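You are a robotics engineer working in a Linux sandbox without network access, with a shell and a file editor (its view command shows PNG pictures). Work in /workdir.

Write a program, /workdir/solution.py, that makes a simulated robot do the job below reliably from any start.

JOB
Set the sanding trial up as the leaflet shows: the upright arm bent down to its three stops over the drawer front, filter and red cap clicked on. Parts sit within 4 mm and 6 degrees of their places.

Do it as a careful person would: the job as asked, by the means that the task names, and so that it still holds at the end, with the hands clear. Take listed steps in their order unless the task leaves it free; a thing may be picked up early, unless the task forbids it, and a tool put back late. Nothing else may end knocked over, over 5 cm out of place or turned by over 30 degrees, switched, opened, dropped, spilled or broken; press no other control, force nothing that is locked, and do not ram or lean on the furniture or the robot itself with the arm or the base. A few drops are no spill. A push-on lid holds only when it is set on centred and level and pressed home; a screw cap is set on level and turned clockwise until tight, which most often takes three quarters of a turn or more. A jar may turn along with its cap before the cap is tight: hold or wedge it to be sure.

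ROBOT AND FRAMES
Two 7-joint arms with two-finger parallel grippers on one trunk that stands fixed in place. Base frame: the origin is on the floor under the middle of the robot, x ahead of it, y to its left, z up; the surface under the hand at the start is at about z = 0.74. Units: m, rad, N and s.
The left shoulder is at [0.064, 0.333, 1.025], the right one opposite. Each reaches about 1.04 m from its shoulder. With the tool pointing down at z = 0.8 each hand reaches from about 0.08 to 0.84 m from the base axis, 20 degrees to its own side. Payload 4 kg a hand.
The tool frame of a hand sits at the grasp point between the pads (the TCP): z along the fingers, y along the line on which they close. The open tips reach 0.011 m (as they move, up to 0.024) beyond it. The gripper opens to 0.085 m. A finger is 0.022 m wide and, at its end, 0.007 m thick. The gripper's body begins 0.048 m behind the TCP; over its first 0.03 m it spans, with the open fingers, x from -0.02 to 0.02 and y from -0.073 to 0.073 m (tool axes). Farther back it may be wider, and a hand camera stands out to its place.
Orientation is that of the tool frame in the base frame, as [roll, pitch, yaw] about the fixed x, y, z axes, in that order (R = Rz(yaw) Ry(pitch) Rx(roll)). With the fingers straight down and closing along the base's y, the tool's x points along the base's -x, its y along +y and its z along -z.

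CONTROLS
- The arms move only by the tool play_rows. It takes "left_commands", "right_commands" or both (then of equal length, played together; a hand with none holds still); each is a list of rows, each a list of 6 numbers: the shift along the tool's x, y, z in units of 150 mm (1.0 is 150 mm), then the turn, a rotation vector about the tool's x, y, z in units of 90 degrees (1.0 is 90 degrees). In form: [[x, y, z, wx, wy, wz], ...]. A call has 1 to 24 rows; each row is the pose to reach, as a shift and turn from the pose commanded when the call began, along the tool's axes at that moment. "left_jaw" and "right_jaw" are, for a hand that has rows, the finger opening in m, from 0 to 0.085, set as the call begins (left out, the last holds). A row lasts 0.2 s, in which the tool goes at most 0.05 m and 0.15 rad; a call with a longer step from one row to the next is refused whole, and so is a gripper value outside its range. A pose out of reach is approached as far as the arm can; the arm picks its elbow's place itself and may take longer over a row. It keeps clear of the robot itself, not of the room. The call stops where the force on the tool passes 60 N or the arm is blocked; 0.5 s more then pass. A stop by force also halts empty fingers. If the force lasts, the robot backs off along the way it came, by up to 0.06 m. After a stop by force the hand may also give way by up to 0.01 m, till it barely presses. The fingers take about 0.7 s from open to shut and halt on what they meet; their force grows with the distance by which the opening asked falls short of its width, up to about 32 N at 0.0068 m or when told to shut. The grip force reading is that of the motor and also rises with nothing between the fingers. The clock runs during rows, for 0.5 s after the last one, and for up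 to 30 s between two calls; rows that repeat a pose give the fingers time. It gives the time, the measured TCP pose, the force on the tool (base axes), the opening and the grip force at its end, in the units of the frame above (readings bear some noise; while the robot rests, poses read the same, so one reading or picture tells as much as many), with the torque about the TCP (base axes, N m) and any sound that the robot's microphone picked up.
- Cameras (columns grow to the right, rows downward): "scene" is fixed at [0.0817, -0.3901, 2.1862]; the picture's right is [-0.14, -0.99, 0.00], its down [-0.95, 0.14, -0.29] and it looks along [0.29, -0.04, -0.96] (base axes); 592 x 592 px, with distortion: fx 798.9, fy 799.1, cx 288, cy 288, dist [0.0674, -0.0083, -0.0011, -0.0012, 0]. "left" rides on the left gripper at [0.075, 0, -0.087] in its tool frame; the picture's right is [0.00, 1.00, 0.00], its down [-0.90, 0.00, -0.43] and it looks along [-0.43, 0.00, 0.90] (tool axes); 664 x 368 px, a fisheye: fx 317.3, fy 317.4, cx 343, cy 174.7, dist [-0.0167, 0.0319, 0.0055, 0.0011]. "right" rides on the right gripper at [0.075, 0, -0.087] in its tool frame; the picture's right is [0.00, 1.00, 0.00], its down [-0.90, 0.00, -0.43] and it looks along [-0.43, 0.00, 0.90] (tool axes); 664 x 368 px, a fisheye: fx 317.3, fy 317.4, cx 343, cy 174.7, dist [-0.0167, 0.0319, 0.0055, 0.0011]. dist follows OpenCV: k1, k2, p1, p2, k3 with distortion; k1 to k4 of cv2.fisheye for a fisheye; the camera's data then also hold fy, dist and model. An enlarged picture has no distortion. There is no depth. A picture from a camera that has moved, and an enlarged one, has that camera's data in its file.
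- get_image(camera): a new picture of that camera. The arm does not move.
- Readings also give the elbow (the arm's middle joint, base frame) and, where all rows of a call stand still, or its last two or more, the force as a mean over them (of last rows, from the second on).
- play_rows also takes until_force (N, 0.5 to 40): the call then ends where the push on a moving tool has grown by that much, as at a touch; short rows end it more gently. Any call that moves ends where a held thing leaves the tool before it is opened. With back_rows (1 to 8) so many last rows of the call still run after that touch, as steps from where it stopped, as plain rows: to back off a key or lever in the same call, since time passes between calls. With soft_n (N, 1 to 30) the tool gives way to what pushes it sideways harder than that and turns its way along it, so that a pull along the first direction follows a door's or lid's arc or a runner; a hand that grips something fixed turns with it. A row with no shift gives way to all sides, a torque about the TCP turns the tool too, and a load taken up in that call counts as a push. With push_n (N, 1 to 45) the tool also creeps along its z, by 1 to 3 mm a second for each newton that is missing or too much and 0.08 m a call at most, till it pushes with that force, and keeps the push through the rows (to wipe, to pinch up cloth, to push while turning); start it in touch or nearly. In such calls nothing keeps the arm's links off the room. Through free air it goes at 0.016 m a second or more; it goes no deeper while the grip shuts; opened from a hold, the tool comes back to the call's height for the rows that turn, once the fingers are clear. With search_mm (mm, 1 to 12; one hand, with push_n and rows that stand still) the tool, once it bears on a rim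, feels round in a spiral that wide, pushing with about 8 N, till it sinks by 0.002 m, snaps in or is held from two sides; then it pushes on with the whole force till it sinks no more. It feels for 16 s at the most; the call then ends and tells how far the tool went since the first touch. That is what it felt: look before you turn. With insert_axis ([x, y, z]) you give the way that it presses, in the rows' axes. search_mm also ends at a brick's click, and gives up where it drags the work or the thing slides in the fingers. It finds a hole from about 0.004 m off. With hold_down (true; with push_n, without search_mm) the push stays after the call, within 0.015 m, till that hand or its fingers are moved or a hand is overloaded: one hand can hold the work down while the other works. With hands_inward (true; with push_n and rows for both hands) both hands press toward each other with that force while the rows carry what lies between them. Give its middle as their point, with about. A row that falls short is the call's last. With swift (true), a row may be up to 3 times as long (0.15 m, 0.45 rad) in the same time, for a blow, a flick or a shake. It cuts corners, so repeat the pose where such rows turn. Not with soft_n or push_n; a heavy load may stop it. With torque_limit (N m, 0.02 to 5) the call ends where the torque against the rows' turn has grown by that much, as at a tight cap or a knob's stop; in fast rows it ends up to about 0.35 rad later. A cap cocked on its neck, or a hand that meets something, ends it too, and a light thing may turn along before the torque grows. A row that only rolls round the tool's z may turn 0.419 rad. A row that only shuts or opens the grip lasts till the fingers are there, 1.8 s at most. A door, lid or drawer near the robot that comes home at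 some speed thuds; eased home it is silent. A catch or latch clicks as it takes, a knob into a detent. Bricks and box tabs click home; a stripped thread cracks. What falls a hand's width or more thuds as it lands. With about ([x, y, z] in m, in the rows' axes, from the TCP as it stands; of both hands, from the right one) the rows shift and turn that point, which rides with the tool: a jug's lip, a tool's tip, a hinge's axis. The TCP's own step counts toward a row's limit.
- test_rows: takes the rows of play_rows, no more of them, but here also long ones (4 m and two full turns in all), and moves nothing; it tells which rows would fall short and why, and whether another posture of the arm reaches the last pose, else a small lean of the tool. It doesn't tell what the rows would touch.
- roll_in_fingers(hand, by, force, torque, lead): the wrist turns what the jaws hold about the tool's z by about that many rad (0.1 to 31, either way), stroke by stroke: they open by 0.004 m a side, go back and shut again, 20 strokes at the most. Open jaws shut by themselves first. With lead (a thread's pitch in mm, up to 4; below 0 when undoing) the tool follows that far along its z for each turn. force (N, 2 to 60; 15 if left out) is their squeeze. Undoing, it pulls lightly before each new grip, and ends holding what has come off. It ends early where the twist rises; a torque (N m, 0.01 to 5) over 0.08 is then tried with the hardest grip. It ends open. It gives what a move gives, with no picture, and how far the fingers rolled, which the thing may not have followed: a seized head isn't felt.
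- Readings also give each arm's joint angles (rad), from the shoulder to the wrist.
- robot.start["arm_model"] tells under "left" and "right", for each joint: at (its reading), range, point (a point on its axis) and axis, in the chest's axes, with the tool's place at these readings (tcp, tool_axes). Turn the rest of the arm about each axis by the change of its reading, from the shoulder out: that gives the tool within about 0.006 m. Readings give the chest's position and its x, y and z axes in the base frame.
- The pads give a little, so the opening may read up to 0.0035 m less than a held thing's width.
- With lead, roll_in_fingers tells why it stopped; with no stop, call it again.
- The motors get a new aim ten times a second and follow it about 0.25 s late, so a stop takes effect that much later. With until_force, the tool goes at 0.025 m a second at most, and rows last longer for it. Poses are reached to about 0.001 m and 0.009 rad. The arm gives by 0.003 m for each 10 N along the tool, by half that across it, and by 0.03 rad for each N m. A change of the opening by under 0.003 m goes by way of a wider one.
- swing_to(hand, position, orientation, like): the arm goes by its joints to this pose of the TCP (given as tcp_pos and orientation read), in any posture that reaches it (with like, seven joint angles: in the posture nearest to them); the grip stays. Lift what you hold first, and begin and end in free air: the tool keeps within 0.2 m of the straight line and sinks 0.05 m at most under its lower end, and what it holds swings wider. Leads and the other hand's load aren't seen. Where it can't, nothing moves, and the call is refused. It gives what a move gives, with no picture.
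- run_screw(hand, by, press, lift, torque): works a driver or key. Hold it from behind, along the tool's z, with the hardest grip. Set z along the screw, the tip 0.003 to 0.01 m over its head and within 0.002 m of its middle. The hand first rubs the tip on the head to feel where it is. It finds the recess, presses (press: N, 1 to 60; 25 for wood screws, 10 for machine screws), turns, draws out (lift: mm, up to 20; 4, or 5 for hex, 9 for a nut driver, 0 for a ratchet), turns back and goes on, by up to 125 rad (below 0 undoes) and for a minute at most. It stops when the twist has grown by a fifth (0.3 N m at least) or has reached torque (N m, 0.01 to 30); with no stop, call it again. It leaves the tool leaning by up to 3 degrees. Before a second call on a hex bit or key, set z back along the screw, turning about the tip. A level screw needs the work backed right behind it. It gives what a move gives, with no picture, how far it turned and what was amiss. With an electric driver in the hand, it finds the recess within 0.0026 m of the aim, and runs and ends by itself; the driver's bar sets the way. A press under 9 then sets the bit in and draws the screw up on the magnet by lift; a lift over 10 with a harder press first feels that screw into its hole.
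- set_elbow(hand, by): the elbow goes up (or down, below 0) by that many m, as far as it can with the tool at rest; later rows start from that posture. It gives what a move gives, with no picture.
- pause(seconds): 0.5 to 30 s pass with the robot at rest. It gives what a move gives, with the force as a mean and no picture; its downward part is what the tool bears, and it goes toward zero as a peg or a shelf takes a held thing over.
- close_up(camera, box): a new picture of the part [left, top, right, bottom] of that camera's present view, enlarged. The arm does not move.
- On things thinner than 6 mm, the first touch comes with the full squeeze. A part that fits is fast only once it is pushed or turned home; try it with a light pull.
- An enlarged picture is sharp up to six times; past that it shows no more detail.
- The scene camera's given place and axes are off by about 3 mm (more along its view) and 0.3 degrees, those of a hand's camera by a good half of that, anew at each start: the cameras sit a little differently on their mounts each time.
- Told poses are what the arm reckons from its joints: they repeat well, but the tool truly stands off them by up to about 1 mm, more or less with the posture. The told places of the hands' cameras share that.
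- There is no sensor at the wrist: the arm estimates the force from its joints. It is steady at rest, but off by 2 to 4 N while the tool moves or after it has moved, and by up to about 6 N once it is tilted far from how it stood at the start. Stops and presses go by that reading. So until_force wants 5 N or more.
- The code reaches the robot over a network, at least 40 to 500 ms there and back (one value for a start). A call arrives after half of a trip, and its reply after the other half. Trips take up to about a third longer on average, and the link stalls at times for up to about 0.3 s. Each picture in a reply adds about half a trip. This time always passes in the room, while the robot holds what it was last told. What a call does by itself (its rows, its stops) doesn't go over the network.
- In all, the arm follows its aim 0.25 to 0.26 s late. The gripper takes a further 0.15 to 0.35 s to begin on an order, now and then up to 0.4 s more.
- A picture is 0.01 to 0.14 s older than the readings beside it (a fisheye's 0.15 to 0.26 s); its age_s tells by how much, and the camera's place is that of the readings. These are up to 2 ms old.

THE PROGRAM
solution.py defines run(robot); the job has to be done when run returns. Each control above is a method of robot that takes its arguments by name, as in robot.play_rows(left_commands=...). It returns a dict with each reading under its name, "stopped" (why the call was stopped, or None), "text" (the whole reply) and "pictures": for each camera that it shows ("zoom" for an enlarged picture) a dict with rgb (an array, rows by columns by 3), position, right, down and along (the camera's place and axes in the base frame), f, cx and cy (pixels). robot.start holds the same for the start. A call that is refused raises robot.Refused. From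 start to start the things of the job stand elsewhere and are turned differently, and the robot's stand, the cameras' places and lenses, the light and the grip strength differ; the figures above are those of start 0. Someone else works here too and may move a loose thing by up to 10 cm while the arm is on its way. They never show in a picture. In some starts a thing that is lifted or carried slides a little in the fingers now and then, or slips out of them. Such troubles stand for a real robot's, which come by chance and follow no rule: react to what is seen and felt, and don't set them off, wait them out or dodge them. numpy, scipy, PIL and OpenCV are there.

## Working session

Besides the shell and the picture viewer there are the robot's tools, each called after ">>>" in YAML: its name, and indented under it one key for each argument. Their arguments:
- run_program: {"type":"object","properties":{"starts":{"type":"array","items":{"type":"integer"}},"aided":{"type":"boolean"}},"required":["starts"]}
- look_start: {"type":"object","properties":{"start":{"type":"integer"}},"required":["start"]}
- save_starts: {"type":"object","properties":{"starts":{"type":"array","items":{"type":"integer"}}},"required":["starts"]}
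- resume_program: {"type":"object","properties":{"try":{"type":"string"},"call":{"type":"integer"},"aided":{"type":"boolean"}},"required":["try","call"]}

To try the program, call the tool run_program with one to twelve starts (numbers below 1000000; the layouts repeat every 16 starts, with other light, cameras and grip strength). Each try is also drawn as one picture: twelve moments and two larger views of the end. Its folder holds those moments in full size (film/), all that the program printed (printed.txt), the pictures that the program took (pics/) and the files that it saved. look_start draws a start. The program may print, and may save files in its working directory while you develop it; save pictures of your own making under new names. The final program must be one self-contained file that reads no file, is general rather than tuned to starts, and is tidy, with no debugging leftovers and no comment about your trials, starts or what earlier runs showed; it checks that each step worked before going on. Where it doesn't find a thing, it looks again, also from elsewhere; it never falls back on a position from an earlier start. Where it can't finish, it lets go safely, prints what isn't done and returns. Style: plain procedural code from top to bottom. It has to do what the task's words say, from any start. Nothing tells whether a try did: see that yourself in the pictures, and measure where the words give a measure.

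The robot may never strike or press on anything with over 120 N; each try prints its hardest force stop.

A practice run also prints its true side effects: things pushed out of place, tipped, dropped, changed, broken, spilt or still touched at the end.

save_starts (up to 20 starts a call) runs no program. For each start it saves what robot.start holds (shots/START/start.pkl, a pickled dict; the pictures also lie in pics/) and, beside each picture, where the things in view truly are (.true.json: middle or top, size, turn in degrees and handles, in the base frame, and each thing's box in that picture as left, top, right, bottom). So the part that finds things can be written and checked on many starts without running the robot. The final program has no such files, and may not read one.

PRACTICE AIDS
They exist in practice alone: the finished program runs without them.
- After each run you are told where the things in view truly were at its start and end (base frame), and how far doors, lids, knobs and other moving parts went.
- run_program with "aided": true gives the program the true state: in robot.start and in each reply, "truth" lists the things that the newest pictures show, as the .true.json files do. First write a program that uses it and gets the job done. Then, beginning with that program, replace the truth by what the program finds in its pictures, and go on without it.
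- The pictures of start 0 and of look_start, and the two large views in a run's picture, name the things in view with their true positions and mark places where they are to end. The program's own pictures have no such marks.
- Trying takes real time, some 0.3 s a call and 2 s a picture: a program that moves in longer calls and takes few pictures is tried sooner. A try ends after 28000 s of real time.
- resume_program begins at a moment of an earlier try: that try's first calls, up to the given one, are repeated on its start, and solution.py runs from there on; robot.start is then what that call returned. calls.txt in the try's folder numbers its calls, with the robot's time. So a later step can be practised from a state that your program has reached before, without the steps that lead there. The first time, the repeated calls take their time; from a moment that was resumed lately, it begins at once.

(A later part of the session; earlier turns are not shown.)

```bash
cd /workdir && cat src/40_motion.py src/75_nudge.py src/85_bend.py
```

```text
# ---------------------------------------------------------------- moving

def note(reply):
    S.reading.update(reply)
    S.clicked |= any(word in reply.get("heard", "") for word in ("snap", "click"))
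    return reply


def opening_of(hand):
    return S.reading[hand + "_opening"]


def glide(hand, goals, step=0.04, jaw=None, rest=0, **options):
    """Move the tool along straight lines through the goal poses."""
    start = last = tool(hand)
    poses = []
    for goal in np.reshape(goals, (-1, 4, 4)):
        size = max(np.linalg.norm(goal[:3, 3] - last[:3, 3]) / step, np.linalg.norm(turn_between(last, goal)) / 0.12)
        count = max(1, int(np.ceil(size)))
        poses += [between(last, goal, (i + 1) / count) for i in range(count)]
        last = goal
    poses += [last] * rest
    if jaw is not None:
        options[hand + "_jaw"] = float(np.clip(jaw, 0, 0.085))
    while True:
        rows = [np.append((pose[:3, 3] - start[:3, 3]) @ start[:3, :3] / 0.15,
                          turn_between(start, pose) / (np.pi / 2)).tolist() for pose in poses[:24]]
        reply = note(S.robot.play_rows(**{hand + "_commands": rows}, **options))
        start, poses = poses[:24][-1], poses[24:]
        if reply["stopped"] or not poses:
            return reply


def set_jaw(hand, opening):
    return note(S.robot.play_rows(**{hand + "_commands": [[0] * 6], hand + "_jaw": float(opening)}))


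def settle(hand, goal, step=0.04):
    """Glide to the pose through free air and take out what error is left."""
    for _ in range(3):
        if glide(hand, goal, step)["stopped"]:
            raise Trouble("the hand met something on its way")
        error = np.linalg.norm(tool(hand)[:3, 3] - goal[:3, 3])
        if error < 0.0008 and np.linalg.norm(turn_between(tool(hand), goal)) < 0.012:
            return
    if error > 0.003:
        raise Trouble("the hand did not reach its pose")


JOINT_WEIGHTS = np.array([1.0, 1.0, 0.7, 0.8, 0.6, 0.7, 0.5])


def laden_balls(hand):
    return np.vstack([hand_balls(opening_of(hand)), load_balls(S.held[hand])])


def free_gaps(hand, postures, solids):
    """Least gap between the whole arm, with what it holds, and each solid."""
    gaps = arm_gaps(hand, postures, solids)
    gaps[:, :-1] = np.minimum(gaps[:, :-1], hand_gaps(chain(hand, postures)[0], laden_balls(hand), solids))
    return gaps


def waypoints(hand, ends, spread):
    """Random postures round the line between the two ends. With a load most of them are low: over
    the middle of the bench, or leaning past the foot of the model arm."""
    shares = np.repeat([0, 0, 0.25, 0.5, 0.5, 0.75, 1, 1], 24 if S.held[hand] is None else 64)[:, None]
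    seeds = ends[0] + shares * (ends[1] - ends[0]) + spread * S.random.normal(size=(len(shares), 7))
    goals, balls = chain(hand, seeds)[0], laden_balls(hand)
    for i, goal in enumerate(goals):
        if S.held[hand] is None or i % 4 == 0:
            goal[:3, 3] += [*S.random.normal(0, 0.11, 2), S.random.uniform(0, 0.6) ** 2]
            continue
        if i % 4 == 1:
            along = np.clip(in_bed(goal[:3, 3])[0], -0.25, 0.3)
            goal[:3, 3] = on_bed([along, 0, 0] + S.random.uniform([-0.08, -0.07, 0], [0.08, 0.1, 0]))
        else:
            goal[:] = turn(S.bed[:3, 0] * S.random.uniform(0.1, 0.7)) @ turn(Z * S.random.normal(0, 0.5)) @ goal
            goal[:3, 3] = on_bed(SHOULDER + S.random.uniform([-0.1, -0.13, 0], [0.1, -0.04, 0]))
        goal[2, 3] += CARRY_Z + 0.08 * S.random.uniform() ** 3 - lowest(goal, balls)
    return np.vstack([follow(hand, seeds, goals, 5)[0], S.parked[hand]])


def exposure(poses):
    """A weight for carrying a part in these tool poses: the higher it is, and the nearer to the
    table's edge, the nook behind the model arm or the other kit, the worse it would be to lose it."""
    x, y, z = in_bed(poses[:, :3, 3]).T
    scatter = 0.35 * np.maximum(z - TABLE_Z, 0.05)
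    to_edge = np.maximum(np.minimum(x - TABLE_CORNER[0], y - TABLE_CORNER[1]), 0)
    left = -0.12 if S.bend.any() else 0.07
    to_nook = np.hypot(x - np.clip(x, left, 0.16), np.minimum(y - 0.05, 0))
    to_kit = np.hypot(np.maximum(0.35 - x, 0), np.maximum(0.08 - y, 0))
    hazards = (25, to_edge), (7 if S.bend.any() else 3, to_nook), (7, to_kit)
    return 17 * scatter + sum(weight * np.exp(-distance / scatter) for weight, distance in hazards)


def step_costs(hand, nodes, solids, margin):
    """The cost of going straight from one posture to another; zero where that is plainly blocked."""
    first, second = np.triu_indices(len(nodes), 1)
    lengths = np.linalg.norm((nodes[first] - nodes[second]) * JOINT_WEIGHTS, axis=1) + 0.3
    weights = np.zeros(len(first))
    core = np.array([(0, 0, 0.01, 0.01), (0.075, 0, -0.104, 0.028), (0, 0, -0.108, 0.047), (0, 0, -0.195, 0.05),
                     (0, 0, -0.29, 0.064)])
    for share in (0.5, 0.3, 0.7, 0.1, 0.9):
        poses = chain(hand, nodes[first] + share * (nodes[second] - nodes[first]))[0]
        weights += 1 if S.held[hand] is None else exposure(poses)
        free = hand_gaps(poses, core, solids).min(1) > np.where(first < 2, 0, margin)
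        first, second, lengths, weights = first[free], second[free], lengths[free], weights[free]
    costs = np.zeros((len(nodes), len(nodes)))
    costs[first, second] = lengths * weights
    return costs + costs.T


def find_route(hand, goal, solids, margin):
    """Postures from the present one to the goal, joined by clear straight lines in joint space."""
    ends = np.array([joints(hand), goal])
    end_gaps = free_gaps(hand, ends, solids)

    def clear(nodes, first, second):
        sweep = np.abs(nodes[first] - nodes[second]) @ [0.8, 0.8, 0.6, 0.6, 0.35, 0.35, 0.12]
        shares = np.linspace(0, 1, int(sweep / 0.025) + 3)[:, None]
        needed = margin
        for node, away in ((first, shares * sweep), (second, (1 - shares) * sweep)):
            if node < 2:
                needed = np.minimum(needed, end_gaps[node] - 0.002 + 0.08 * away)
        return (free_gaps(hand, nodes[first] + shares * (nodes[second] - nodes[first]), solids) > needed).all()

    if (S.held[hand] is None or exposure(chain(hand, np.linspace(*ends, 9))[0]).mean() < 3) and clear(ends, 0, 1):
        return ends
    for spread in (0.0, 0.25, 0.6):
        nodes = waypoints(hand, ends, spread)
        roomy = (limit_room(hand, nodes) > 0.05) & (nodes[:, 3] > 0.4) & (np.abs(nodes[:, 5]) > 0.4)
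        nodes = np.vstack([ends, nodes[roomy & (free_gaps(hand, nodes, solids).min(1) > margin)]])
        costs, checked = step_costs(hand, nodes, solids, margin), set()
        for _ in range(600):
            before = dijkstra(costs, indices=1, return_predecessors=True)[1]
            if before[0] < 0:
                break
            route = [0]
            while route[-1] != 1:
                route.append(before[route[-1]])
            for edge in zip(route, route[1:]):
                if edge not in checked and not clear(nodes, *edge):
                    costs[edge] = costs[edge[::-1]] = 0
                    break
                checked.add(edge)
            else:
                return nodes[route]
    return None


def swing(hand, start, goal):
    """Go straight in joint space, in pieces short enough for the tool to stay near its chord. With
    the wrist nearly straight the elbow would stray on a long piece."""
    postures = np.linspace(start, goal, 9)
    poses = chain(hand, postures)[0]
    places = poses[:, :3, 3]
    bow = np.linalg.norm(places - np.linspace(places[0], places[-1], 9), axis=1).max()
    longest = np.clip(1.2 * np.abs(postures[:, 5]).min(), 0.4, 1.3)
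    if np.abs(goal - start).max() > longest or bow > 0.1 or places[:, 2].min() < places[::8, 2].min() - 0.025:
        swing(hand, start, (start + goal) / 2)
        swing(hand, (start + goal) / 2, goal)
        return
    try:
        reply = note(S.robot.swing_to(hand=hand, position=places[-1].tolist(), like=goal.tolist(),
                                      orientation=Rotation.from_matrix(poses[-1, :3, :3]).as_euler("xyz").tolist()))
    except S.robot.Refused:
        reply = glide(hand, poses[1:], 0.03)
    if reply["stopped"] or np.linalg.norm(tool(hand)[:3, 3] - places[-1]) > 0.01:
        raise Trouble(f"a swing fell short ({reply['stopped']})")


def travel(hand, goal):
    """Bring the arm to this posture through free air, with the other arm out of the way."""
    if S.busy not in (None, hand):
        park(S.busy)
    S.busy, S.aim, load = hand, chain(hand, goal[None])[0][0], S.held[hand]
    for margin in (0.025, 0.012):
        solids = airspace_solids([load], LOW_Z if load is None else LOW_Z - margin) + body_solids(hand)
        route = find_route(hand, goal, solids, margin)
        if route is not None:
            for posture in route[1:]:
                swing(hand, joints(hand), posture)
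            return
    raise Trouble("there is no clear way for the arm")


def approach(choice, opening):
    """Bring an empty hand to the start of the chosen path; it travels with the narrower opening."""
    narrower = opening < opening_of(choice.hand)
    if narrower:
        set_jaw(choice.hand, opening)
    travel(choice.hand, choice.posture)
    if not narrower:
        set_jaw(choice.hand, opening)


def parking_posture(hand):
    """A posture with the hand high up and to its own side."""
    side = np.sign(S.arms[hand].points[0, 1])
    goals = np.array([shifted(tool_axes(side * 55 * DEG), [0.22, side * 0.58, 1.24])])
    _, postures, swivel = postures_for(hand, goals)
    return postures[np.argmin(np.abs(swivel) + np.abs(postures[:, [2, 4, 6]]).sum(1))]


def park(hand):
    if np.abs(joints(hand) - S.parked[hand])[[1, 3, 5]].max() > 0.1 or S.busy == hand:
        S.busy = None
        travel(hand, S.parked[hand])
    S.busy = None


def crowding(gaps, least):
    """The cost of passing near solids, which make the last axis."""
    return np.where(gaps.min(-1) > least, 3 * (np.clip(1 - gaps / 0.007, 0, 1.3) ** 2).sum(-1), np.inf)


def shunning(poses):
    """The cost of setting about a thing from where that has been tried in vain."""
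    return sum(2.5 * ((np.linalg.norm(poses[:, :3, 3] - old[:3, 3], axis=1) < 0.04)
                      & (np.linalg.norm(poses[:, :3, :3] - old[:3, :3], axis=(1, 2)) < 0.6)) for old in S.shunned)


def choose(options, balls, solids, hands, least=CLEAR, at_first=()):
    """Pick the cheapest option that an arm can carry out. An option has a cost and a path of tool
    poses, which is entered from free air and then followed along straight lines; further solids
    may count at its first pose only. Returns the option with its hand, its first posture and its
    whole cost filled in, or None."""
    if not options:
        return None
    paths = np.array([option.path for option in options])
    gaps = hand_gaps(paths, balls, solids + trunk_solids())
    costs = np.array([option.cost for option in options]) + crowding(gaps.min(1), least) + shunning(paths[:, 0])
    fit = np.flatnonzero(np.isfinite(costs) & (gaps[:, [0, -1]].min((1, 2)) > 0.01))
    fit = fit[np.argsort(costs[fit])]
    best = None
    for first in range(0, len(fit), 48):
        batch = fit[first:first + 48]
        if best is not None and costs[batch[0]] > best.total - 1.0:
            break
        for hand in hands:
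            found = cheapest_posture(hand, paths[batch], costs[batch], solids, at_first)
            if found is not None and (best is None or found[0] < best.total):
                best = SimpleNamespace(**vars(options[batch[found[1]]]), hand=hand, total=found[0], posture=found[2])
    return best


def cheapest_posture(hand, paths, costs, solids, at_first):
    index, postures, swivel = postures_for(hand, paths[:, 0])
    if not len(index):
        return None
    tracks, sound = [postures], np.ones(len(index), bool)
    for step in range(1, paths.shape[1]):
        postures, reached = follow(hand, postures, paths[index, step], 3)
        sound &= reached & (np.abs(postures - tracks[-1]).max(1) < 0.6)
        tracks.append(postures)
    tracks = np.stack(tracks, 1)
    room = limit_room(hand, tracks).min(1)
    totals = (costs[index] + 0.45 * np.linalg.norm((tracks[:, 0] - joints(hand)) * JOINT_WEIGHTS, axis=1)
              + 0.7 * swivel ** 2 + 5 * np.maximum(0.35 - room, 0) + 3 * np.maximum(0.7 - tracks[:, :, 3].min(1), 0)
              + 1.0 * (S.busy not in (None, hand)) + np.clip(1.2 - 3 * tracks[:, :, 5].min(1), 0, 1.5))
    order = np.flatnonzero(sound & (room > 0.08) & (tracks[:, :, 3].min(1) > 0.25))
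    order = order[np.argsort(totals[order])]
    around = solids + body_solids(hand, S.parked[other(hand)])
    best = None
    for first in range(0, len(order), 60):
        batch = order[first:first + 60]
        if best is not None and totals[batch[0]] > best[0]:
            break
        gaps = arm_gaps(hand, tracks[batch].reshape(-1, 7), around).reshape(len(batch), -1).min(1)
        if at_first:
            gaps = np.minimum(gaps, arm_gaps(hand, tracks[batch, 0], at_first).min(1))
        worth = np.where(gaps > 0.008, totals[batch] + 30 * np.maximum(0.04 - gaps, 0), np.inf)
        pick = np.argmin(worth)
        if np.isfinite(worth[pick]) and (best is None or worth[pick] < best[0]):
            best = worth[pick], index[batch[pick]], tracks[batch[pick], 0]
    return best


# ---------------------------------------------------------------- planning a nudge out of a tight spot

NUDGES = np.append(np.arange(0, 12), np.arange(12, 31, 2)) * 0.01
LEANS = np.array([turn(X * side) @ turn(Y * lean) @ spin @ tool_axes(0) for spin in SPINS[::6]
                  for side in np.arange(-60, 61, 15) * DEG for lean in np.arange(-60, 61, 15) * DEG])


def roominess(part, shifts, solids):
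    """How freely a hand could pinch the part after each of these shifts, from 0 to 1."""
    kind, heading = part.kind, np.arctan2(part.pose[1, 0], part.pose[0, 0])
    width = kind.width if kind.length else max(kind.width, kind.height)
    tips = middle(part) * [1, 1, 0] + Z * (apply(part.pose, corners(kind))[:, 2].min() + 0.009)
    tools = np.array([shifted(tool_axes(heading + yaw, pitch), tips) @ frame(-Z * tip_reach(width))
                      for yaw in np.arange(0, 360, 180 if kind.length else 30) * DEG for pitch in (-0.5, 0, 0.5)])
    return np.array([ramp(hand_gaps(shifted(tools, shift), hand_balls(width + PLAY), solids).min(1), -0.015, 0.003).mean()
                     for shift in shifts])


def nudge_gains(part, ahead, solids):
    """What it is worth to slide the part by each length in this direction, as far as it is free to
    go, if only as a first stretch. A step down counts against it, and so does the table's edge."""
    shifts = NUDGES[:, None] * ahead
    body = apply(part.pose, corners(part.kind))
    core = middle(part) + 0.75 * (body - middle(part))
    shifts = shifts[np.logical_and.accumulate((distances(core + shifts[:, None], solids).min((1, 2)) > 0) | (NUDGES < 0.005))]
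    under = (middle(part) + shifts) * [1, 1, 0] + Z * (body[:, 2].min() + 0.001)
    falls = (distances(under[:, None] - np.arange(40)[:, None] * Z * 0.001, solids).min(2) > 0).sum(1).clip(2) * 0.001 - 0.002
    edge = (in_bed(under)[:, :2] - TABLE_CORNER).min(1)
    worth = roominess(part, shifts - falls[:, None] * Z, solids) - 12 * falls - 15 * np.maximum(0.09 - edge, 0)
    rates = (worth - worth[0]) / np.maximum(NUDGES[:len(worth)], 0.01) - 0.5
    return NUDGES[:len(worth)] * np.maximum.accumulate(rates[::-1])[::-1]


def behind(part, course):
    """Tool poses with the shut finger tips just behind the part, to slide it along the course's x."""
    body = apply(course.T @ part.pose, corners(part.kind))
    balls = hand_balls(0)
    balls = balls[balls[:, 3] < 0.01]
    x, y, z = np.moveaxis(balls[:, :3] @ LEANS[:, :3, :3].swapaxes(1, 2), 2, 0)
    lift = body[:, 2].min() + 0.0035 - (z - balls[:, 3]).min(1)
    low = z - balls[:, 3] + lift[:, None] < body[:, 2].max()
    poses = LEANS.copy()
    poses[:, :3, 3] = np.column_stack([body[:, 0].min() - 0.003 - np.where(low, x + balls[:, 3], -1).max(1),
                                       apply(course.T, middle(part))[1] - (y * low).sum(1) / low.sum(1), lift])
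    return course @ poses


def nudge_options(part, course, solids, least):
    """Paths on which the shut finger tips slide the part along the course's x and come back."""
    ahead, balls, options = course[:3, 0], hand_balls(0), []
    gains = nudge_gains(part, ahead, solids)[:14]
    if gains.max() < 0.03 or ahead @ part.nudged < -0.5:
        return []
    starts = np.vstack([shifted(behind(part, course), side * course[:3, 1]) for side in (0, -0.004, 0.004)])
    starts = starts[hand_gaps(starts, balls, solids + [part_solid(part)]).min(1) > least]
    strokes = (NUDGES[:len(gains), None] + 0.003) * ahead
    free = np.logical_and.accumulate([hand_gaps(shifted(starts, by), balls, solids).min(1) > least for by in strokes])
    for start, worth in zip(starts, gains * free.T):
        for depth in (0.04, 0.1) if worth.max() > 0.03 else ():
            way = [start @ frame(-Z * share * depth) for share in (1, 0.65, 0.3, 0)]
            stroke = [shifted(start, share * strokes[worth.argmax()]) for share in (0.5, 1)]
            path = [shifted(way[0], Z * max(0.02, HOVER_Z - lowest(way[0], balls)))] + way + stroke
            options.append(SimpleNamespace(cost=12 * (1 - worth.max()) + 2 * (1 + start[2, 2]) + 5 * depth,
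                                           path=path + path[-2::-1], ahead=ahead))
    return options


def plan_nudge(part, least):
    """The best nudge toward more room on which the hand keeps at least this gap, or None."""
    solids = scene_solids([part])
    courses = turn(Z * np.arctan2(part.pose[1, 0], part.pose[0, 0])) @ SPINS[::6 if part.kind.length else 1]
    options = [option for course in courses for option in nudge_options(part, course, solids, least)
               if not np.any(shunning(option.path[0][None]))]
    return choose(sorted(options, key=lambda option: option.cost)[:900], hand_balls(0), solids, S.hands, least)


# ---------------------------------------------------------------- bending the model arm

def push_spot(joint):
    """Where to push each link toward its stop, and the surface's normal there, in the link's frame."""
    top = PORT - Z * (KINDS["filter"].height if parts_of(KINDS["filter"], True) else PORT_LENGTH)
    return (([0.021, 0.021, LINKS[0]], X), ([0.021, 0.065, LINKS[1]], X), (top, -Z))[joint]


def push_options(joint, angles):
    """Paths on which the shut finger tips lead the link through these angles."""
    spot, normal = push_spot(joint)
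    bends = [np.where(np.arange(3) == joint, angle, S.bend) for angle in angles]
    links = np.array([link_frames(bend)[joint] for bend in bends])
    spots, normals = links[:, :3, :3] @ spot + links[:, :3, 3], links[:, :3, :3] @ normal
    slants = np.arctan2(normals @ S.bed[:3, 0], normals[:, 2])
    tips = squared((0.011, 0.007, 0))
    balls = np.vstack([hand_balls(0), [0, 0, -0.23, 0.064], [0, 0, -0.29, 0.08]])
    balls = balls[balls[:, 2] < -0.015]
    options = []
    for share in (1, 0.8, 0.6, 0.4):
        for lean in np.array([0, -20, 20, -40, 40]) * DEG:
            for spin in SPINS[::3]:
                path = []
                for place, outward, slant in zip(spots, normals, slants):
                    axes = frame(axes=S.bed[:3, :3]) @ turn(Y * share * slant) @ turn(X * lean) @ spin @ tool_axes(0)
                    tip = place + outward * (apply(axes, tips) @ outward).max()
                    path.append(shifted(axes, tip) @ frame(-Z * tip_reach(0)))
                gap = min(hand_gaps(pose, balls, sum(link_solids(bend), [])).min() for pose, bend in zip(path, bends))
                askew = (1 + np.einsum("ni,ni->n", np.array(path)[:, :3, 2], normals)).max()
                if gap > 0.006:
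                    path = [shifted(path[0], normals[0] * 0.045)] + path + [shifted(path[-3], normals[-3] * 0.045)]
                    options.append(SimpleNamespace(cost=share + 3 * askew + 100 * max(0.02 - gap, 0), path=path))
    return options


def bend_joint(joint):
    """Push one joint of the model arm to its stop; the joints below it are at theirs."""
    spot, normal = push_spot(joint)
    beyond = 0.014 / np.linalg.norm(np.array(spot)[::2])
    angles = np.append(np.linspace(min(S.bend[joint], STOPS[joint] - beyond), STOPS[joint] - beyond, 9),
                       STOPS[joint] + beyond * np.array([0, 0.6, 1.5]))
    others = [part_solid(part) for part in S.parts if not (part.placed and part.kind.name == "filter")]
    choice = choose(push_options(joint, angles), hand_balls(0), fixed_solids() + others, S.hands,
                    at_first=sum(link_solids(S.bend), []))
    if choice is None:
        raise Trouble("no hand can push the model arm")
    hand, path = choice.hand, choice.path
    approach(choice, 0)
    felt = (glide(hand, path[1:-4], 0.005, until_force=15)["stopped"]
            or glide(hand, path[-4:-1], 0.002, until_force=7)["stopped"])
    reached = angles[np.argmin([np.linalg.norm(tool(hand)[:3, 3] - pose[:3, 3]) for pose in path[1:-1]])]
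    at_stop = felt and reached >= STOPS[joint]
    S.bend[joint] = STOPS[joint] if at_stop else min(reached, STOPS[joint] - beyond)
    glide(hand, shifted(tool(hand), link_frames(S.bend)[joint][:3, :3] @ normal * 0.045), 0.02)
    if not at_stop:
        raise Trouble("a joint of the model arm was not felt at its stop")


def bend_arm():
    """Bring all three joints to their stops. If they were there before, press the head home again."""
    for joint in range(3):
        if S.bend[joint] < STOPS[joint] or joint == 2:
            bend_joint(joint)
```

```bash
cd /workdir && cat src/80_handle.py src/90_main.py
```

```text
# ---------------------------------------------------------------- checking a part

def glance(hand, kind, pose, prior, wide_prior=None):
    """The part's pose refitted to one close view from where the hand is, or None if it isn't there.
    A fit close to the given pose is preferred unless one farther off is clearly better."""
    view = close_up(hand, apply(pose, corners(kind)), 0.015)
    near = fit_pose([view], kind, pose, (0.002, 0.0015, 0.001, 0.001), prior)[0]
    far = fit_pose([view], kind, pose, (0.006, 0.004, 0.003, 0.002, 0.001, 0.001), wide_prior or prior)[0]
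    pose = far if support(view, kind, far) > 1.4 * support(view, kind, near) else near
    return pose if support(view, kind, pose) > 0.35 else None


def apart(kind, first, second):
    """How far the ends of a part's axis lie apart in two poses."""
    ends = np.array([X, -X]) * kind.length / 2 if kind.length else np.array([Z * kind.height, 0 * Z])
    return np.linalg.norm(apply(first, ends) - apply(second, ends), axis=1).max()


def lose(part, why):
    """Give up what is known about the part, and the attempt with it."""
    forget(part)
    raise Trouble(f"the {part.kind.name} {why}")


def seen_in_place(hand, part):
    """Whether a close view from where the hand is shows the top of a placed part where it belongs."""
    top = SimpleNamespace(**{**vars(part.kind), "pieces": part.kind.pieces[:1]})
    prior = near_pose(part.pose, middle(part), np.eye(3), [0.001, 0.001, 0.001], [0.02] * 3)
    seen = glance(hand, top, part.pose, prior)
    return seen is not None and apart(part.kind, seen, part.pose) < 0.0025


def doubtful(parts):
    """Those of the placed parts that none of three views shows in place."""
    origins = []
    while parts and len(origins) < 3:
        tops = [apply(part.pose, Z * part.kind.height) for part in parts]
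        hand = go_look(tops, [0.22, 0.28, 0.33], 35 * DEG, origins)
        origins.append(camera_pose(hand)[:3, 3])
        parts = [part for part in parts if not seen_in_place(hand, part)]
    return parts


def find_again(part):
    """Measure a part anew about where it was let go."""
    heading = np.arctan2(part.pose[1, 0], part.pose[0, 0])
    guesses = [frame(axes=part.pose[:3, :3])] + first_guesses(part.kind, heading)
    S.last_seen = middle(part)
    pose = measure(part.kind, apply(part.pose, eye_catcher(part.kind, part.pose)), guesses, [part])
    if pose is None:
        lose(part, "has not stayed where it was let go")
    if not part.placed or apart(part.kind, pose, part.pose) > 0.003:
        part.pose, part.placed = pose, False


def check_places(parts):
    """See that the parts are in their places; one that isn't counts as loose again."""
    parts = doubtful(parts)
    if parts and S.bend.any():
        bend_joint(2)
        parts = doubtful(parts)
    for part in parts:
        find_again(part)


# ---------------------------------------------------------------- handling a part

def feel_to(hand, goal, force=7):
    """Move gently toward the pose, up to a touch. Returns how far short of it the tool ends."""
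    glide(hand, goal, 0.005, until_force=force)
    return np.linalg.norm(tool(hand)[:3, 3] - goal[:3, 3])


def leave(hand):
    """Take the hand back into free air by the way noted for that."""
    way, S.way_out[hand] = S.way_out[hand], []
    if way:
        glide(hand, way, 0.02)


def pick_up(part, carry):
    hand, kind, path = carry.hand, part.kind, carry.pick.path
    S.last_seen = middle(part)
    approach(carry.pick, carry.grip.width + PLAY)
    S.way_out[hand] = path[:1]
    settle(hand, path[1], 0.02)
    twist = [0.005, 0.005, 0.05 * kind.length + 0.005]
    seen = glance(hand, kind, part.pose, near_pose(part.pose, middle(part), np.eye(3), [0.01, 0.01, 0.0003], twist))
    if seen is None or apart(kind, seen, part.pose) > 0.006:
        lose(part, "is no longer where it was")
    path = seen @ np.linalg.inv(part.pose) @ np.array(path)
    settle(hand, path[1])
    S.way_out[hand] = [path[1], path[0]]
    if feel_to(hand, path[2]) > 0.002:
        lose(part, "could not be reached")
    narrowest = carry.grip.width if kind.length else min(carry.grip.width, kind.width, kind.height)
    set_jaw(hand, max(narrowest - 0.009, 0))
    S.pinched = opening_of(hand)
    if not (carry.grip.width if carry.final else narrowest) - 0.006 < S.pinched < carry.grip.width + 0.002:
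        set_jaw(hand, carry.grip.width + PLAY)
        lose(part, "is not between the fingers")
    part.in_hand = carry.grip.in_hand
    S.held[hand], S.way_out[hand] = part, list(path[3:])
    measure_hold(hand, np.cross(Z, path[2][:3, 1]))
    leave(hand)
    check_grip(hand)


def check_grip(hand):
    part = S.held[hand]
    if opening_of(hand) < S.pinched - 0.004:
        S.held[hand] = None
        lose(part, "slipped out of the fingers")
    S.last_seen = tool(hand)[:3, 3]


def measure_hold(hand, loose):
    """Refit how the part sits in the fingers, where it is likeliest to be off along the loose
    direction. Returns how far that is from what was thought, or None if it cannot be made out."""
    part, pose = S.held[hand], tool(hand)
    thought = pose @ part.in_hand
    pinch = apply(pose, Z * (tip_reach(S.pinched) - 0.004))
    across = unit(np.cross(pose[:3, 1], loose))
    axes = np.column_stack([across, pose[:3, 1], np.cross(across, pose[:3, 1])])
    seen = glance(hand, part.kind, thought, near_pose(thought, pinch, axes, [0.0002, 0.0003, 0.001], 0.012),
                  near_pose(thought, pinch, axes, [0.001, 0.0003, 0.003], [0.01, 0.05, 0.01]))
    check_grip(hand)
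    if seen is None:
        return None
    part.in_hand = np.linalg.inv(pose) @ seen
    return apart(part.kind, thought, seen)


def bring(hand, goals):
    """Carry the held part above one of the goals. Returns that goal, the tool's path to it, and
    whether the part was seen to sit in the fingers as that path needs."""
    part = S.held[hand]
    grip = SimpleNamespace(width=S.pinched + 0.002)
    for _ in range(3):
        grip.in_hand = part.in_hand
        put = choose(grip_options(hand, part.kind, grip, goals, 0, True), jaw_balls(grip.width),
                     scene_solids([part]), [hand], least=0.0005)
        if put is None:
            raise Trouble(f"the {part.kind.name} cannot be put down as it is held")
        travel(hand, put.posture)
        check_grip(hand)
        slid = measure_hold(hand, Z)
        if slid is None or slid < 0.003:
            break
    path = put.pose @ np.linalg.inv(part.in_hand) @ np.linalg.inv(put.path[2]) @ np.array(put.path)
    return put.pose, path, slid is not None and slid < 0.003


def let_go(hand, path):
    """Open the fingers and draw them back to the last pose but one of the path."""
    set_jaw(hand, S.pinched + 0.002 + PLAY)
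    S.held[hand], S.way_out[hand] = None, [path[4]]
    glide(hand, tool(hand) @ np.linalg.inv(path[2]) @ path[3], 0.01)


def set_down(hand, goals):
    """Put the held part down at a free spot, and measure how it has come to rest."""
    part = S.held[hand]
    goal, path, _ = bring(hand, goals)
    S.way_out[hand] = [path[1], path[0]]
    settle(hand, shifted(path[2], Z * 0.015), 0.02)
    feel_to(hand, shifted(path[2], -Z * 0.001), 5)
    let_go(hand, path)
    part.pose = goal
    leave(hand)
    find_again(part)


def push_down(hand, force, **options):
    down = (-Z @ tool(hand)[:3, :3]).tolist()
    note(S.robot.play_rows(**{hand + "_commands": [[0] * 6] * 10}, push_n=force, insert_axis=down, **options))


def is_home(hand, kind, home):
    check_grip(hand)
    return S.clicked if kind.clicks else tool(hand)[2, 3] - home[2, 3] < 0.003


def insert(hand, kind, home):
    """Lower the held part until the tool is at the home pose: gently, then with a push, then
    feeling round for the way in. Returns whether the part went in."""
    settle(hand, shifted(home, Z * (engagement(kind) - kind.slide + 0.009)), 0.02)
    S.clicked = False
    feel_to(hand, home)
    if not is_home(hand, kind, home):
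        push_down(hand, 20 if kind.clicks else 13)
    if not is_home(hand, kind, home):
        push_down(hand, 20 if kind.clicks else 9, search_mm=4)
    if is_home(hand, kind, home):
        return True
    if kind.clicks and tool(hand)[2, 3] - home[2, 3] < 0.006:
        push_down(hand, 35)
        return S.clicked or tool(hand)[2, 3] - home[2, 3] < 0.001
    return False


def seat(hand):
    """Put the held part in its place, and see that it is there."""
    part = S.held[hand]
    for _ in range(2):
        goal, path, sits_well = bring(hand, final_goals(part.kind))
        if not sits_well:
            raise Trouble(f"the {part.kind.name} does not sit well in the fingers")
        S.way_out[hand] = [path[1], path[0]]
        if insert(hand, part.kind, path[2]):
            break
        leave(hand)
    else:
        raise Trouble(f"the {part.kind.name} did not go in")
    let_go(hand, path)
    part.pose, part.placed = shifted(goal, -Z * part.kind.slide), True
    seen = seen_in_place(hand, part)
    leave(hand)
    if not seen:
        check_places([part])


def carry_out(part, carry):
    pick_up(part, carry)
    if carry.final:
        seat(carry.hand)
    else:
        set_down(carry.hand, carry.goals)


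def nudge(part, plan):
    """Slide the part along with the shut finger tips, and measure where it has come to rest."""
    hand, (above, back, _, _, start, _, end) = plan.hand, plan.path[:7]
    approach(plan, 0)
    S.way_out[hand] = [above]
    settle(hand, back, 0.02)
    S.way_out[hand] = [back, above]
    if feel_to(hand, start) > 0.004:
        lose(part, "could not be reached")
    S.way_out[hand] = [start, back, above]
    feel_to(hand, end, 10)
    before = middle(part)
    part.pose, part.nudged = shifted(part.pose, tool(hand)[:3, 3] - start[:3, 3]), plan.ahead
    leave(hand)
    find_again(part)
    if (middle(part) - before) @ plan.ahead < 0.005:
        S.shunned.append(above)


def work_free(part):
    """Get the part out of a spot that is too tight for a proper grip: lift it askew, or slide it out."""
    for least in (CLEAR, BRUSHING):
        carry = plan_carry(part, goals_as_it_lies(part), True, least)
        if carry is not None:
            return carry_out(part, carry)
        plan = plan_nudge(part, least)
        if plan is not None:
            return nudge(part, plan)
    lose(part, "cannot be gripped where it lies")


# ---------------------------------------------------------------- the job

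def get_ready():
    """Find the bed, learn how the cameras sit, and take stock of the loose parts."""
    if S.bed is None:
        find_bed()
    shoulders = {hand: np.linalg.norm((S.arms[hand].points[0] - on_bed(NEST))[:2]) for hand in HANDS}
    order = sorted(HANDS, key=shoulders.get, reverse=True)
    for hand in order:
        park(hand)
    S.hands = [hand for hand in order if shoulders[hand] < 0.8 and calibrate(hand)]
    if not S.hands:
        raise Trouble("the holes of the bed cannot be made out")
    views = look_over(SURVEY_SPOTS)
    find_neighbours(views)
    take_stock(views)


def carry_one(kind):
    """Take one loose part of this kind a step toward its place; those that lie awry come first."""
    if missing(kind):
        search_for(kind)
    parts = sorted(parts_of(kind, False), key=lambda part: part.pose[2, 2])
    for part in parts:
        carry = plan_way(part)
        if carry is not None:
            return carry_out(part, carry)
    work_free(parts[0])


def unplaced(names):
    """The names of those kinds of which a part is not in its place."""
    return [name for name in names if len(parts_of(KINDS[name], True)) < KINDS[name].count]


def fit_parts(names):
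    """Put the parts of these kinds in their places, in this order."""
    for _ in range(24):
        if not unplaced(names):
            return
        carry_one(KINDS[unplaced(names)[0]])
    raise Stuck("a part does not come nearer to its place")


def look_result_over(names):
    check_places([part for part in S.parts if part.kind.name in names])
    if unplaced(names):
        raise Trouble(f"a {unplaced(names)[0]} has left its place")


def fit_bed():
    """Fence, dogs and drawer front."""
    fit_parts(ON_BED)
    look_result_over(ON_BED)


def fit_head():
    """The model arm to its stops, then filter, rings and cap. These may have nudged the head, so it
    is pressed to its stop once more."""
    bend_arm()
    fit_parts(ON_HEAD)
    bend_joint(2)
    look_result_over(("filter", "cap"))


def free_hands():
    """Get the hands into free air, and put down what they hold: as it lay, else as it hangs."""
    for hand in HANDS:
        leave(hand)
        part = S.held[hand]
        if part is None:
            continue
        check_grip(hand)
        try:
            set_down(hand, goals_as_it_lies(part))
        except Trouble:
            if S.held[hand] is None:
                raise
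            leave(hand)
            set_down(hand, frame(Z * 0.012) @ stage_goals(part, [tool_axes(0) @ frame(axes=part.in_hand[:3, :3])]))


def persist(step, tries):
    """Repeat a step until it goes through; returns whether it did."""
    for _ in range(tries):
        try:
            free_hands()
            step()
            return True
        except (Trouble, S.robot.Refused) as trouble:
            print("Setback:", trouble)
            S.shunned.append(S.aim)
            if isinstance(trouble, Stuck):
                break
    return False


def stand_clear():
    if S.busy is not None:
        park(S.busy)


def run(robot):
    wake_up(robot)
    done = persist(get_ready, 3) and persist(fit_bed, 14) and persist(fit_head, 12)
    persist(stand_clear, 3)
    if done:
        print("The sanding trial is set up.")
    else:
        left = unplaced(ON_BED) + ["bending the arm"] * int((S.bend < STOPS).any()) + unplaced(ON_HEAD)
        print("Not done:", ", ".join(left) or "the last check")
```

```bash
cd /workdir && cat src/50_cam.py src/55_look.py
```

```text
# ---------------------------------------------------------------- cameras

def as_view(picture, name):
    """A picture with its camera's pose (x right, y down, z along) and its lens."""
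    axes = np.column_stack([picture["right"], picture["down"], picture["along"]])
    told = frame(picture["position"], Rotation.from_matrix(axes).as_matrix())
    return SimpleNamespace(name=name, rgb=np.asarray(picture["rgb"]), told=told, pose=told @ S.mounts[name],
                           focal=np.array([picture["f"], picture.get("fy", picture["f"])]),
                           centre=np.array([picture["cx"], picture["cy"]]),
                           model=picture.get("model"), dist=picture.get("dist"), maps={})


def project(view, points):
    local = (np.asarray(points) - view.pose[:3, 3]) @ view.pose[:3, :3]
    flat, depth = local[..., :2], local[..., 2:]
    if view.model == "fisheye":
        angle = np.arctan2(np.linalg.norm(flat, axis=-1, keepdims=True), depth)
        flat = unit(flat) * angle * np.polyval([*view.dist[::-1], 1], angle ** 2)
    else:
        flat = flat / np.maximum(depth, 1e-3)
    if view.model == "radial":
        k1, k2, p1, p2, k3 = view.dist
        square = np.minimum((flat ** 2).sum(-1, keepdims=True), 1)
        flat = flat * (np.polyval([k3, k2, k1, 1], square) + 2 * (flat @ [p2, p1])[..., None]) + square * [p2, p1]
    return flat * view.focal + view.centre


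def rays(view, pixels):
    flat = (np.asarray(pixels, float) - view.centre) / view.focal
    if view.model is None:
        return unit(np.concatenate([flat, np.ones_like(flat[..., :1])], -1)) @ view.pose[:3, :3].T
    guess = flat
    for _ in range(6):
        size = np.linalg.norm(guess, axis=-1, keepdims=True)
        angle = size if view.model == "fisheye" else np.arctan(size)
        along = np.concatenate([unit(guess) * np.sin(angle), np.cos(angle)], -1) @ view.pose[:3, :3].T
        guess = guess + flat - (project(view, view.pose[:3, 3] + along) - view.centre) / view.focal
    return along


def at_height(view, pixels, height):
    along = rays(view, pixels)
    return view.pose[:3, 3] + along * (height - view.pose[2, 3]) / np.minimum(along[..., 2:], -1e-3)


def inside(view, pixels, border=0):
    size = np.array(view.rgb.shape[1::-1])
    return ((pixels >= border) & (pixels <= size - 1 - border)).all(-1)


def sample(view, image, points):
    """The image's values where the points appear; the points make a two-dimensional array."""
    return cv2.remap(image, project(view, points).astype(np.float32), None, cv2.INTER_LINEAR)


def snapshot(name):
    return as_view(S.robot.get_image(camera=name)["pictures"][name], name)


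def camera_pose(hand):
    return tool(hand) @ S.lens_place[hand] @ S.mounts[hand]


def close_up(hand, points, margin):
    """An enlarged picture of the points, with a margin in metres round them."""
    lens = SimpleNamespace(**{**vars(S.lenses[hand]), "pose": camera_pose(hand)})
    points = np.reshape(points, (-1, 3))
    pixels = project(lens, (points[:, None] + margin * np.vstack([np.eye(3), -np.eye(3)])).reshape(-1, 3))
    size = np.array(lens.rgb.shape[1::-1])
    middle, half = (pixels.min(0) + pixels.max(0)) / 2, max(np.ptp(pixels, axis=0).max() / 2, 50)
    box = np.append(np.clip(middle - half, 0, size - 20), np.clip(middle + half, 20, size))
    return as_view(S.robot.close_up(camera=hand, box=box.tolist())["pictures"]["zoom"], hand)


def grey(view):
    return cv2.cvtColor(view.rgb, cv2.COLOR_RGB2GRAY).astype(np.float32)


def grid(x, y, z, step):
    """Points on a level rectangle, as an array of rows."""
    columns, rows = np.meshgrid(np.arange(*x, step), np.arange(*y, step))
    return np.dstack([columns, rows, np.full_like(rows, z)])


def hidden(origin, points, solids, near=0.015):
    """Whether a solid stands between the origin and each point."""
    points = np.reshape(points, (-1, 3))
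    back = origin - points
    lengths = np.linalg.norm(back, axis=1)[:, None, None]
    steps = near + (np.minimum(lengths, 0.55) - near) * np.linspace(0, 1, 45)[:, None] ** 1.5
    return distances(points[:, None] + steps * unit(back)[:, None], solids).min((1, 2)) < 0.003


# ---------------------------------------------------------------- finding the bed

def dark_spots(view, points):
    """Places among the grid of points (1 mm apart) that look like a hole in an even surface."""
    flat = np.log(sample(view, grey(view), points) + 5)
    rim = np.stack([np.roll(flat, np.round(offset[:2]).astype(int), (0, 1)) for offset in circle(9, 12)])
    depth = np.partition(rim, 1, axis=0)[1] - cv2.GaussianBlur(flat, (0, 0), 1.8)
    peaks = (depth > 0.16) & (depth == cv2.dilate(depth, np.ones((13, 13)))) & (rim.std(0) < 0.5 * depth)
    return points[peaks][np.argsort(-depth[peaks])[:250]]


def yellowness(view):
    rgb = cv2.GaussianBlur(view.rgb.astype(np.float32), (0, 0), 1) + 5
    return np.log(rgb[..., 0] / rgb[..., 2])


def match_bed(view):
    """The bed's pose from the pattern of holes in this picture, and the number of holes that agree."""
    spots = dark_spots(view, grid((0.15, 0.95), (-0.95, 0.95), BED_Z, 0.001))
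    spots = spots[:, 0] + 1j * spots[:, 1]
    holes = np.vstack([BED_HOLES, BLOCK_HOLES]) @ [1, 1j, 0]
    colour = yellowness(view)
    on, off = grid((-0.13, 0.06), (-0.085, 0.06), BED_Z, 0.02), grid((-0.28, 0.1), (-0.122, -0.115), BOARD_Z, 0.02)
    best = None, 0
    for a, b in ((0, 1), (2, 3), (4, 5), (0, 4), (1, 5), (0, 2), (1, 3), (3, 4), (2, 5), (0, 5), (1, 4)):
        spans = spots - spots[:, None]
        for i, j in zip(*np.nonzero(np.abs(np.abs(spans) - abs(holes[b] - holes[a])) < 0.004)):
            spin = np.exp(1j * np.angle(spans[i, j] / (holes[b] - holes[a])))
            misses = np.abs(spots - (spots[i] + (holes[:, None] - holes[a]) * spin))
            found = misses.min(1) < np.repeat([0.005, 0.011], 6)
            if found[:6].sum() < 4 or found.sum() <= max(best[1], 4):
                continue
            seen, known = spots[misses.argmin(1)][found], holes[found]
            spin = np.exp(1j * np.angle(np.vdot(known - known.mean(), seen - seen.mean())))
            origin = seen.mean() - spin * known.mean()
            bed = frame([origin.real, origin.imag, 0]) @ turn(Z * np.angle(spin))
            contrast = np.median(sample(view, colour, apply(bed, off))) - np.median(sample(view, colour, apply(bed, on)))
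            if contrast > 0.15 and bed[:3, 3] @ bed[:3, 1] > 0:
                best = bed, found.sum()
    return best


# ---------------------------------------------------------------- choosing views

def view_options(points, ranges, slant, unlike, solids):
    """Tool poses from which the points are in plain view, at best from the given slant to the
    vertical and from another side than the earlier views."""
    points = np.reshape(points, (-1, 3))
    centre = points.mean(0)
    lens = S.lens_place["left"]
    options = []
    for rank, distance in enumerate(ranges):
        for yaw in np.arange(0, 360, 15) * DEG:
            for pitch in np.array([-25, -12, 0, 12, 30, 45, 62]) * DEG:
                camera = tool_axes(yaw, pitch) @ lens
                sight = apply(turn(camera[:3, 0] * 4 * DEG), camera[:3, 2])
                origin = centre - distance * sight
                sameness = sum(max(0, 1 - np.arccos(np.clip(sight @ unit(centre - old), -1, 1)) / (42 * DEG))
                               for old in unlike)
                cost = 0.6 * rank + 2 * abs(np.arccos(-sight[2]) - slant) + 0.8 * max(pitch, 0) + 6 * sameness
                options.append(SimpleNamespace(cost=cost, origin=origin,
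                                               path=[shifted(tool_axes(yaw, pitch), origin - camera[:3, 3])]))
    for option in options:
        option.cost += 8 * hidden(option.origin, points, solids).mean()
    return options


def go_look(points, ranges, slant=25 * DEG, unlike=(), hands=None, skip=()):
    """Bring a hand's camera to a view of the points, and return that hand."""
    options = view_options(points, ranges, slant, unlike, scene_solids(skip))
    choice = choose(options, hand_balls(0.085), airspace_solids(), hands or S.hands, least=0.025)
    if choice is None:
        raise Trouble("no hand can get a view")
    travel(choice.hand, choice.posture)
    if opening_of(choice.hand) < 0.08 and S.held[choice.hand] is None:
        set_jaw(choice.hand, 0.085)
    return choice.hand


# ---------------------------------------------------------------- measuring the bed

def find_hole(view, guess, reach):
    """Middle of the hole within reach of the guess, in the guess's level plane, or None."""
    step, radius = 0.00025, 0.0043
    size = reach + 0.008
    points = guess + grid((-size, size), (-size, size), 0, step)
    if not inside(view, project(view, guess + circle(0.007, 8))).all():
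        return None
    image = grey(view)
    pattern = (np.linalg.norm(grid((-0.007, 0.0071), (-0.007, 0.0071), 0, step), axis=2) > radius).astype(np.float32)
    _, score, _, (column, row) = cv2.minMaxLoc(cv2.matchTemplate(sample(view, image, points), pattern, cv2.TM_CCOEFF_NORMED))
    if score < 0.75:
        return None
    middle = points[row + len(pattern) // 2, column + len(pattern) // 2]
    spokes, radii = circle(1, 32), np.arange(0.003, 0.0058, 0.00005)
    profiles = cv2.GaussianBlur(sample(view, image, middle + spokes[:, None] * radii[:, None]), (9, 1), 2.5)
    edges = radii[np.gradient(profiles, axis=1).argmax(1)]
    fit = least_squares(lambda p: (spokes[:, :2] @ p[:2] + p[2] - edges) * 1e3, [0, 0, radius],
                        loss="cauchy", f_scale=0.15)
    return middle + [*fit.x[:2], 0] if abs(fit.x[2] - radius) < 0.0007 else None


def small_move(values):
    return frame(values[:3] * 1e-3) @ turn(values[3:] * 1e-3)


def adjust_cameras():
    """Fit the bed's pose and the errors of the camera mounts to all sightings of the holes."""
    start = S.bed

    def unpack(values):
        bed = start @ small_move(np.array([values[0], values[1], 0, 0, 0, values[2]]))
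        return bed, {"left": small_move(values[3:9]), "right": small_move(values[9:15])}

    def misses(values):
        bed, mounts = unpack(values)
        sags = values[15:].reshape(-1, 6)
        rows = [values[3:15] / 2.5, (sags / [0.5, 0.5, 0.5, 1, 1, 1]).ravel()]
        for (view, holes, pixels), sag in zip(S.sightings, sags):
            view.pose = view.told @ mounts[view.name] @ small_move(sag)
            rows.append((project(view, apply(bed, holes)) - pixels).ravel() / 0.5)
        return np.concatenate(rows)

    S.bed, mounts = unpack(least_squares(misses, np.zeros(15 + 6 * len(S.sightings)), loss="soft_l1", f_scale=2).x)
    S.mounts.update(mounts)


def calibrate(hand):
    """Look at the bed's holes from several sides, to learn how this hand's camera really sits."""
    origins, greys = [], []
    for _ in range(6):
        try:
            go_look(on_bed(BED_HOLES), [0.21, 0.27], 28 * DEG, origins, [hand])
        except Trouble:
            break
        view = close_up(hand, on_bed(BED_HOLES), 0.022)
        origins.append(view.pose[:3, 3])
        found = [find_hole(view, hole, 0.014) for hole in on_bed(BED_HOLES)]
        seen = [i for i, hole in enumerate(found) if hole is not None]
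        if len(seen) >= 4:
            face = sample(view, view.rgb, on_bed(grid((-0.11, 0.02), (-0.055, -0.005), BED_Z, 0.004)))
            greys.append(np.median(face, axis=(0, 1)) + 4)
            S.greys[hand] = np.median(greys, axis=0)
            S.sightings.append((view, BED_HOLES[seen], project(view, [found[i] for i in seen])))
            adjust_cameras()
        if len(greys) == 4:
            break
    return len(greys) >= 3


def wake_up(robot):
    S.robot, S.reading, S.random = robot, dict(robot.start), np.random.default_rng(0)
    S.arms = {hand: read_arm(hand) for hand in HANDS}
    S.parked = {hand: parking_posture(hand) for hand in HANDS}
    S.mounts = {name: np.eye(4) for name in ("scene",) + HANDS}
    S.lenses = {name: as_view(robot.start["pictures"][name], name) for name in S.mounts}
    S.lens_place = {hand: np.linalg.inv(tool(hand)) @ S.lenses[hand].told for hand in HANDS}
    S.held, S.way_out, S.greys, S.overlooked = dict.fromkeys(HANDS), dict.fromkeys(HANDS), {}, {}
    S.bed, S.busy, S.parts, S.sightings, S.bend, S.clicked = None, None, [], [], np.zeros(3), False
    S.aim, S.shunned = np.eye(4), []


def overviews():
    """Sets of pictures of the whole bench: those of the start, then new ones with the arms raised."""
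    yield S.lenses.values()
    for hand in HANDS:
        glide(hand, shifted(tool(hand), Z * max(1.22 - tool(hand)[2, 3], 0)))
        park(hand)
    yield [snapshot("scene")]
    for y in (0, -0.45, 0.45):
        yield [snapshot(go_look([0.5, y, BED_Z], [0.62, 0.7], hands=HANDS))]


def find_bed():
    for views in overviews():
        S.bed, _ = max((match_bed(view) for view in views), key=lambda match: match[1])
        if S.bed is not None:
            break
    else:
        raise Stuck("the bed is nowhere to be seen")
    S.last_seen = on_bed(NEST)
    S.rails = [S.bed @ frame([x, 0.185, TABLE_Z + 0.009]) for x in (0.322, 0.398)]
    S.leaflets = [S.bed @ frame([x, 0.15, TABLE_Z]) for x in (-0.12, 0.0)]
```

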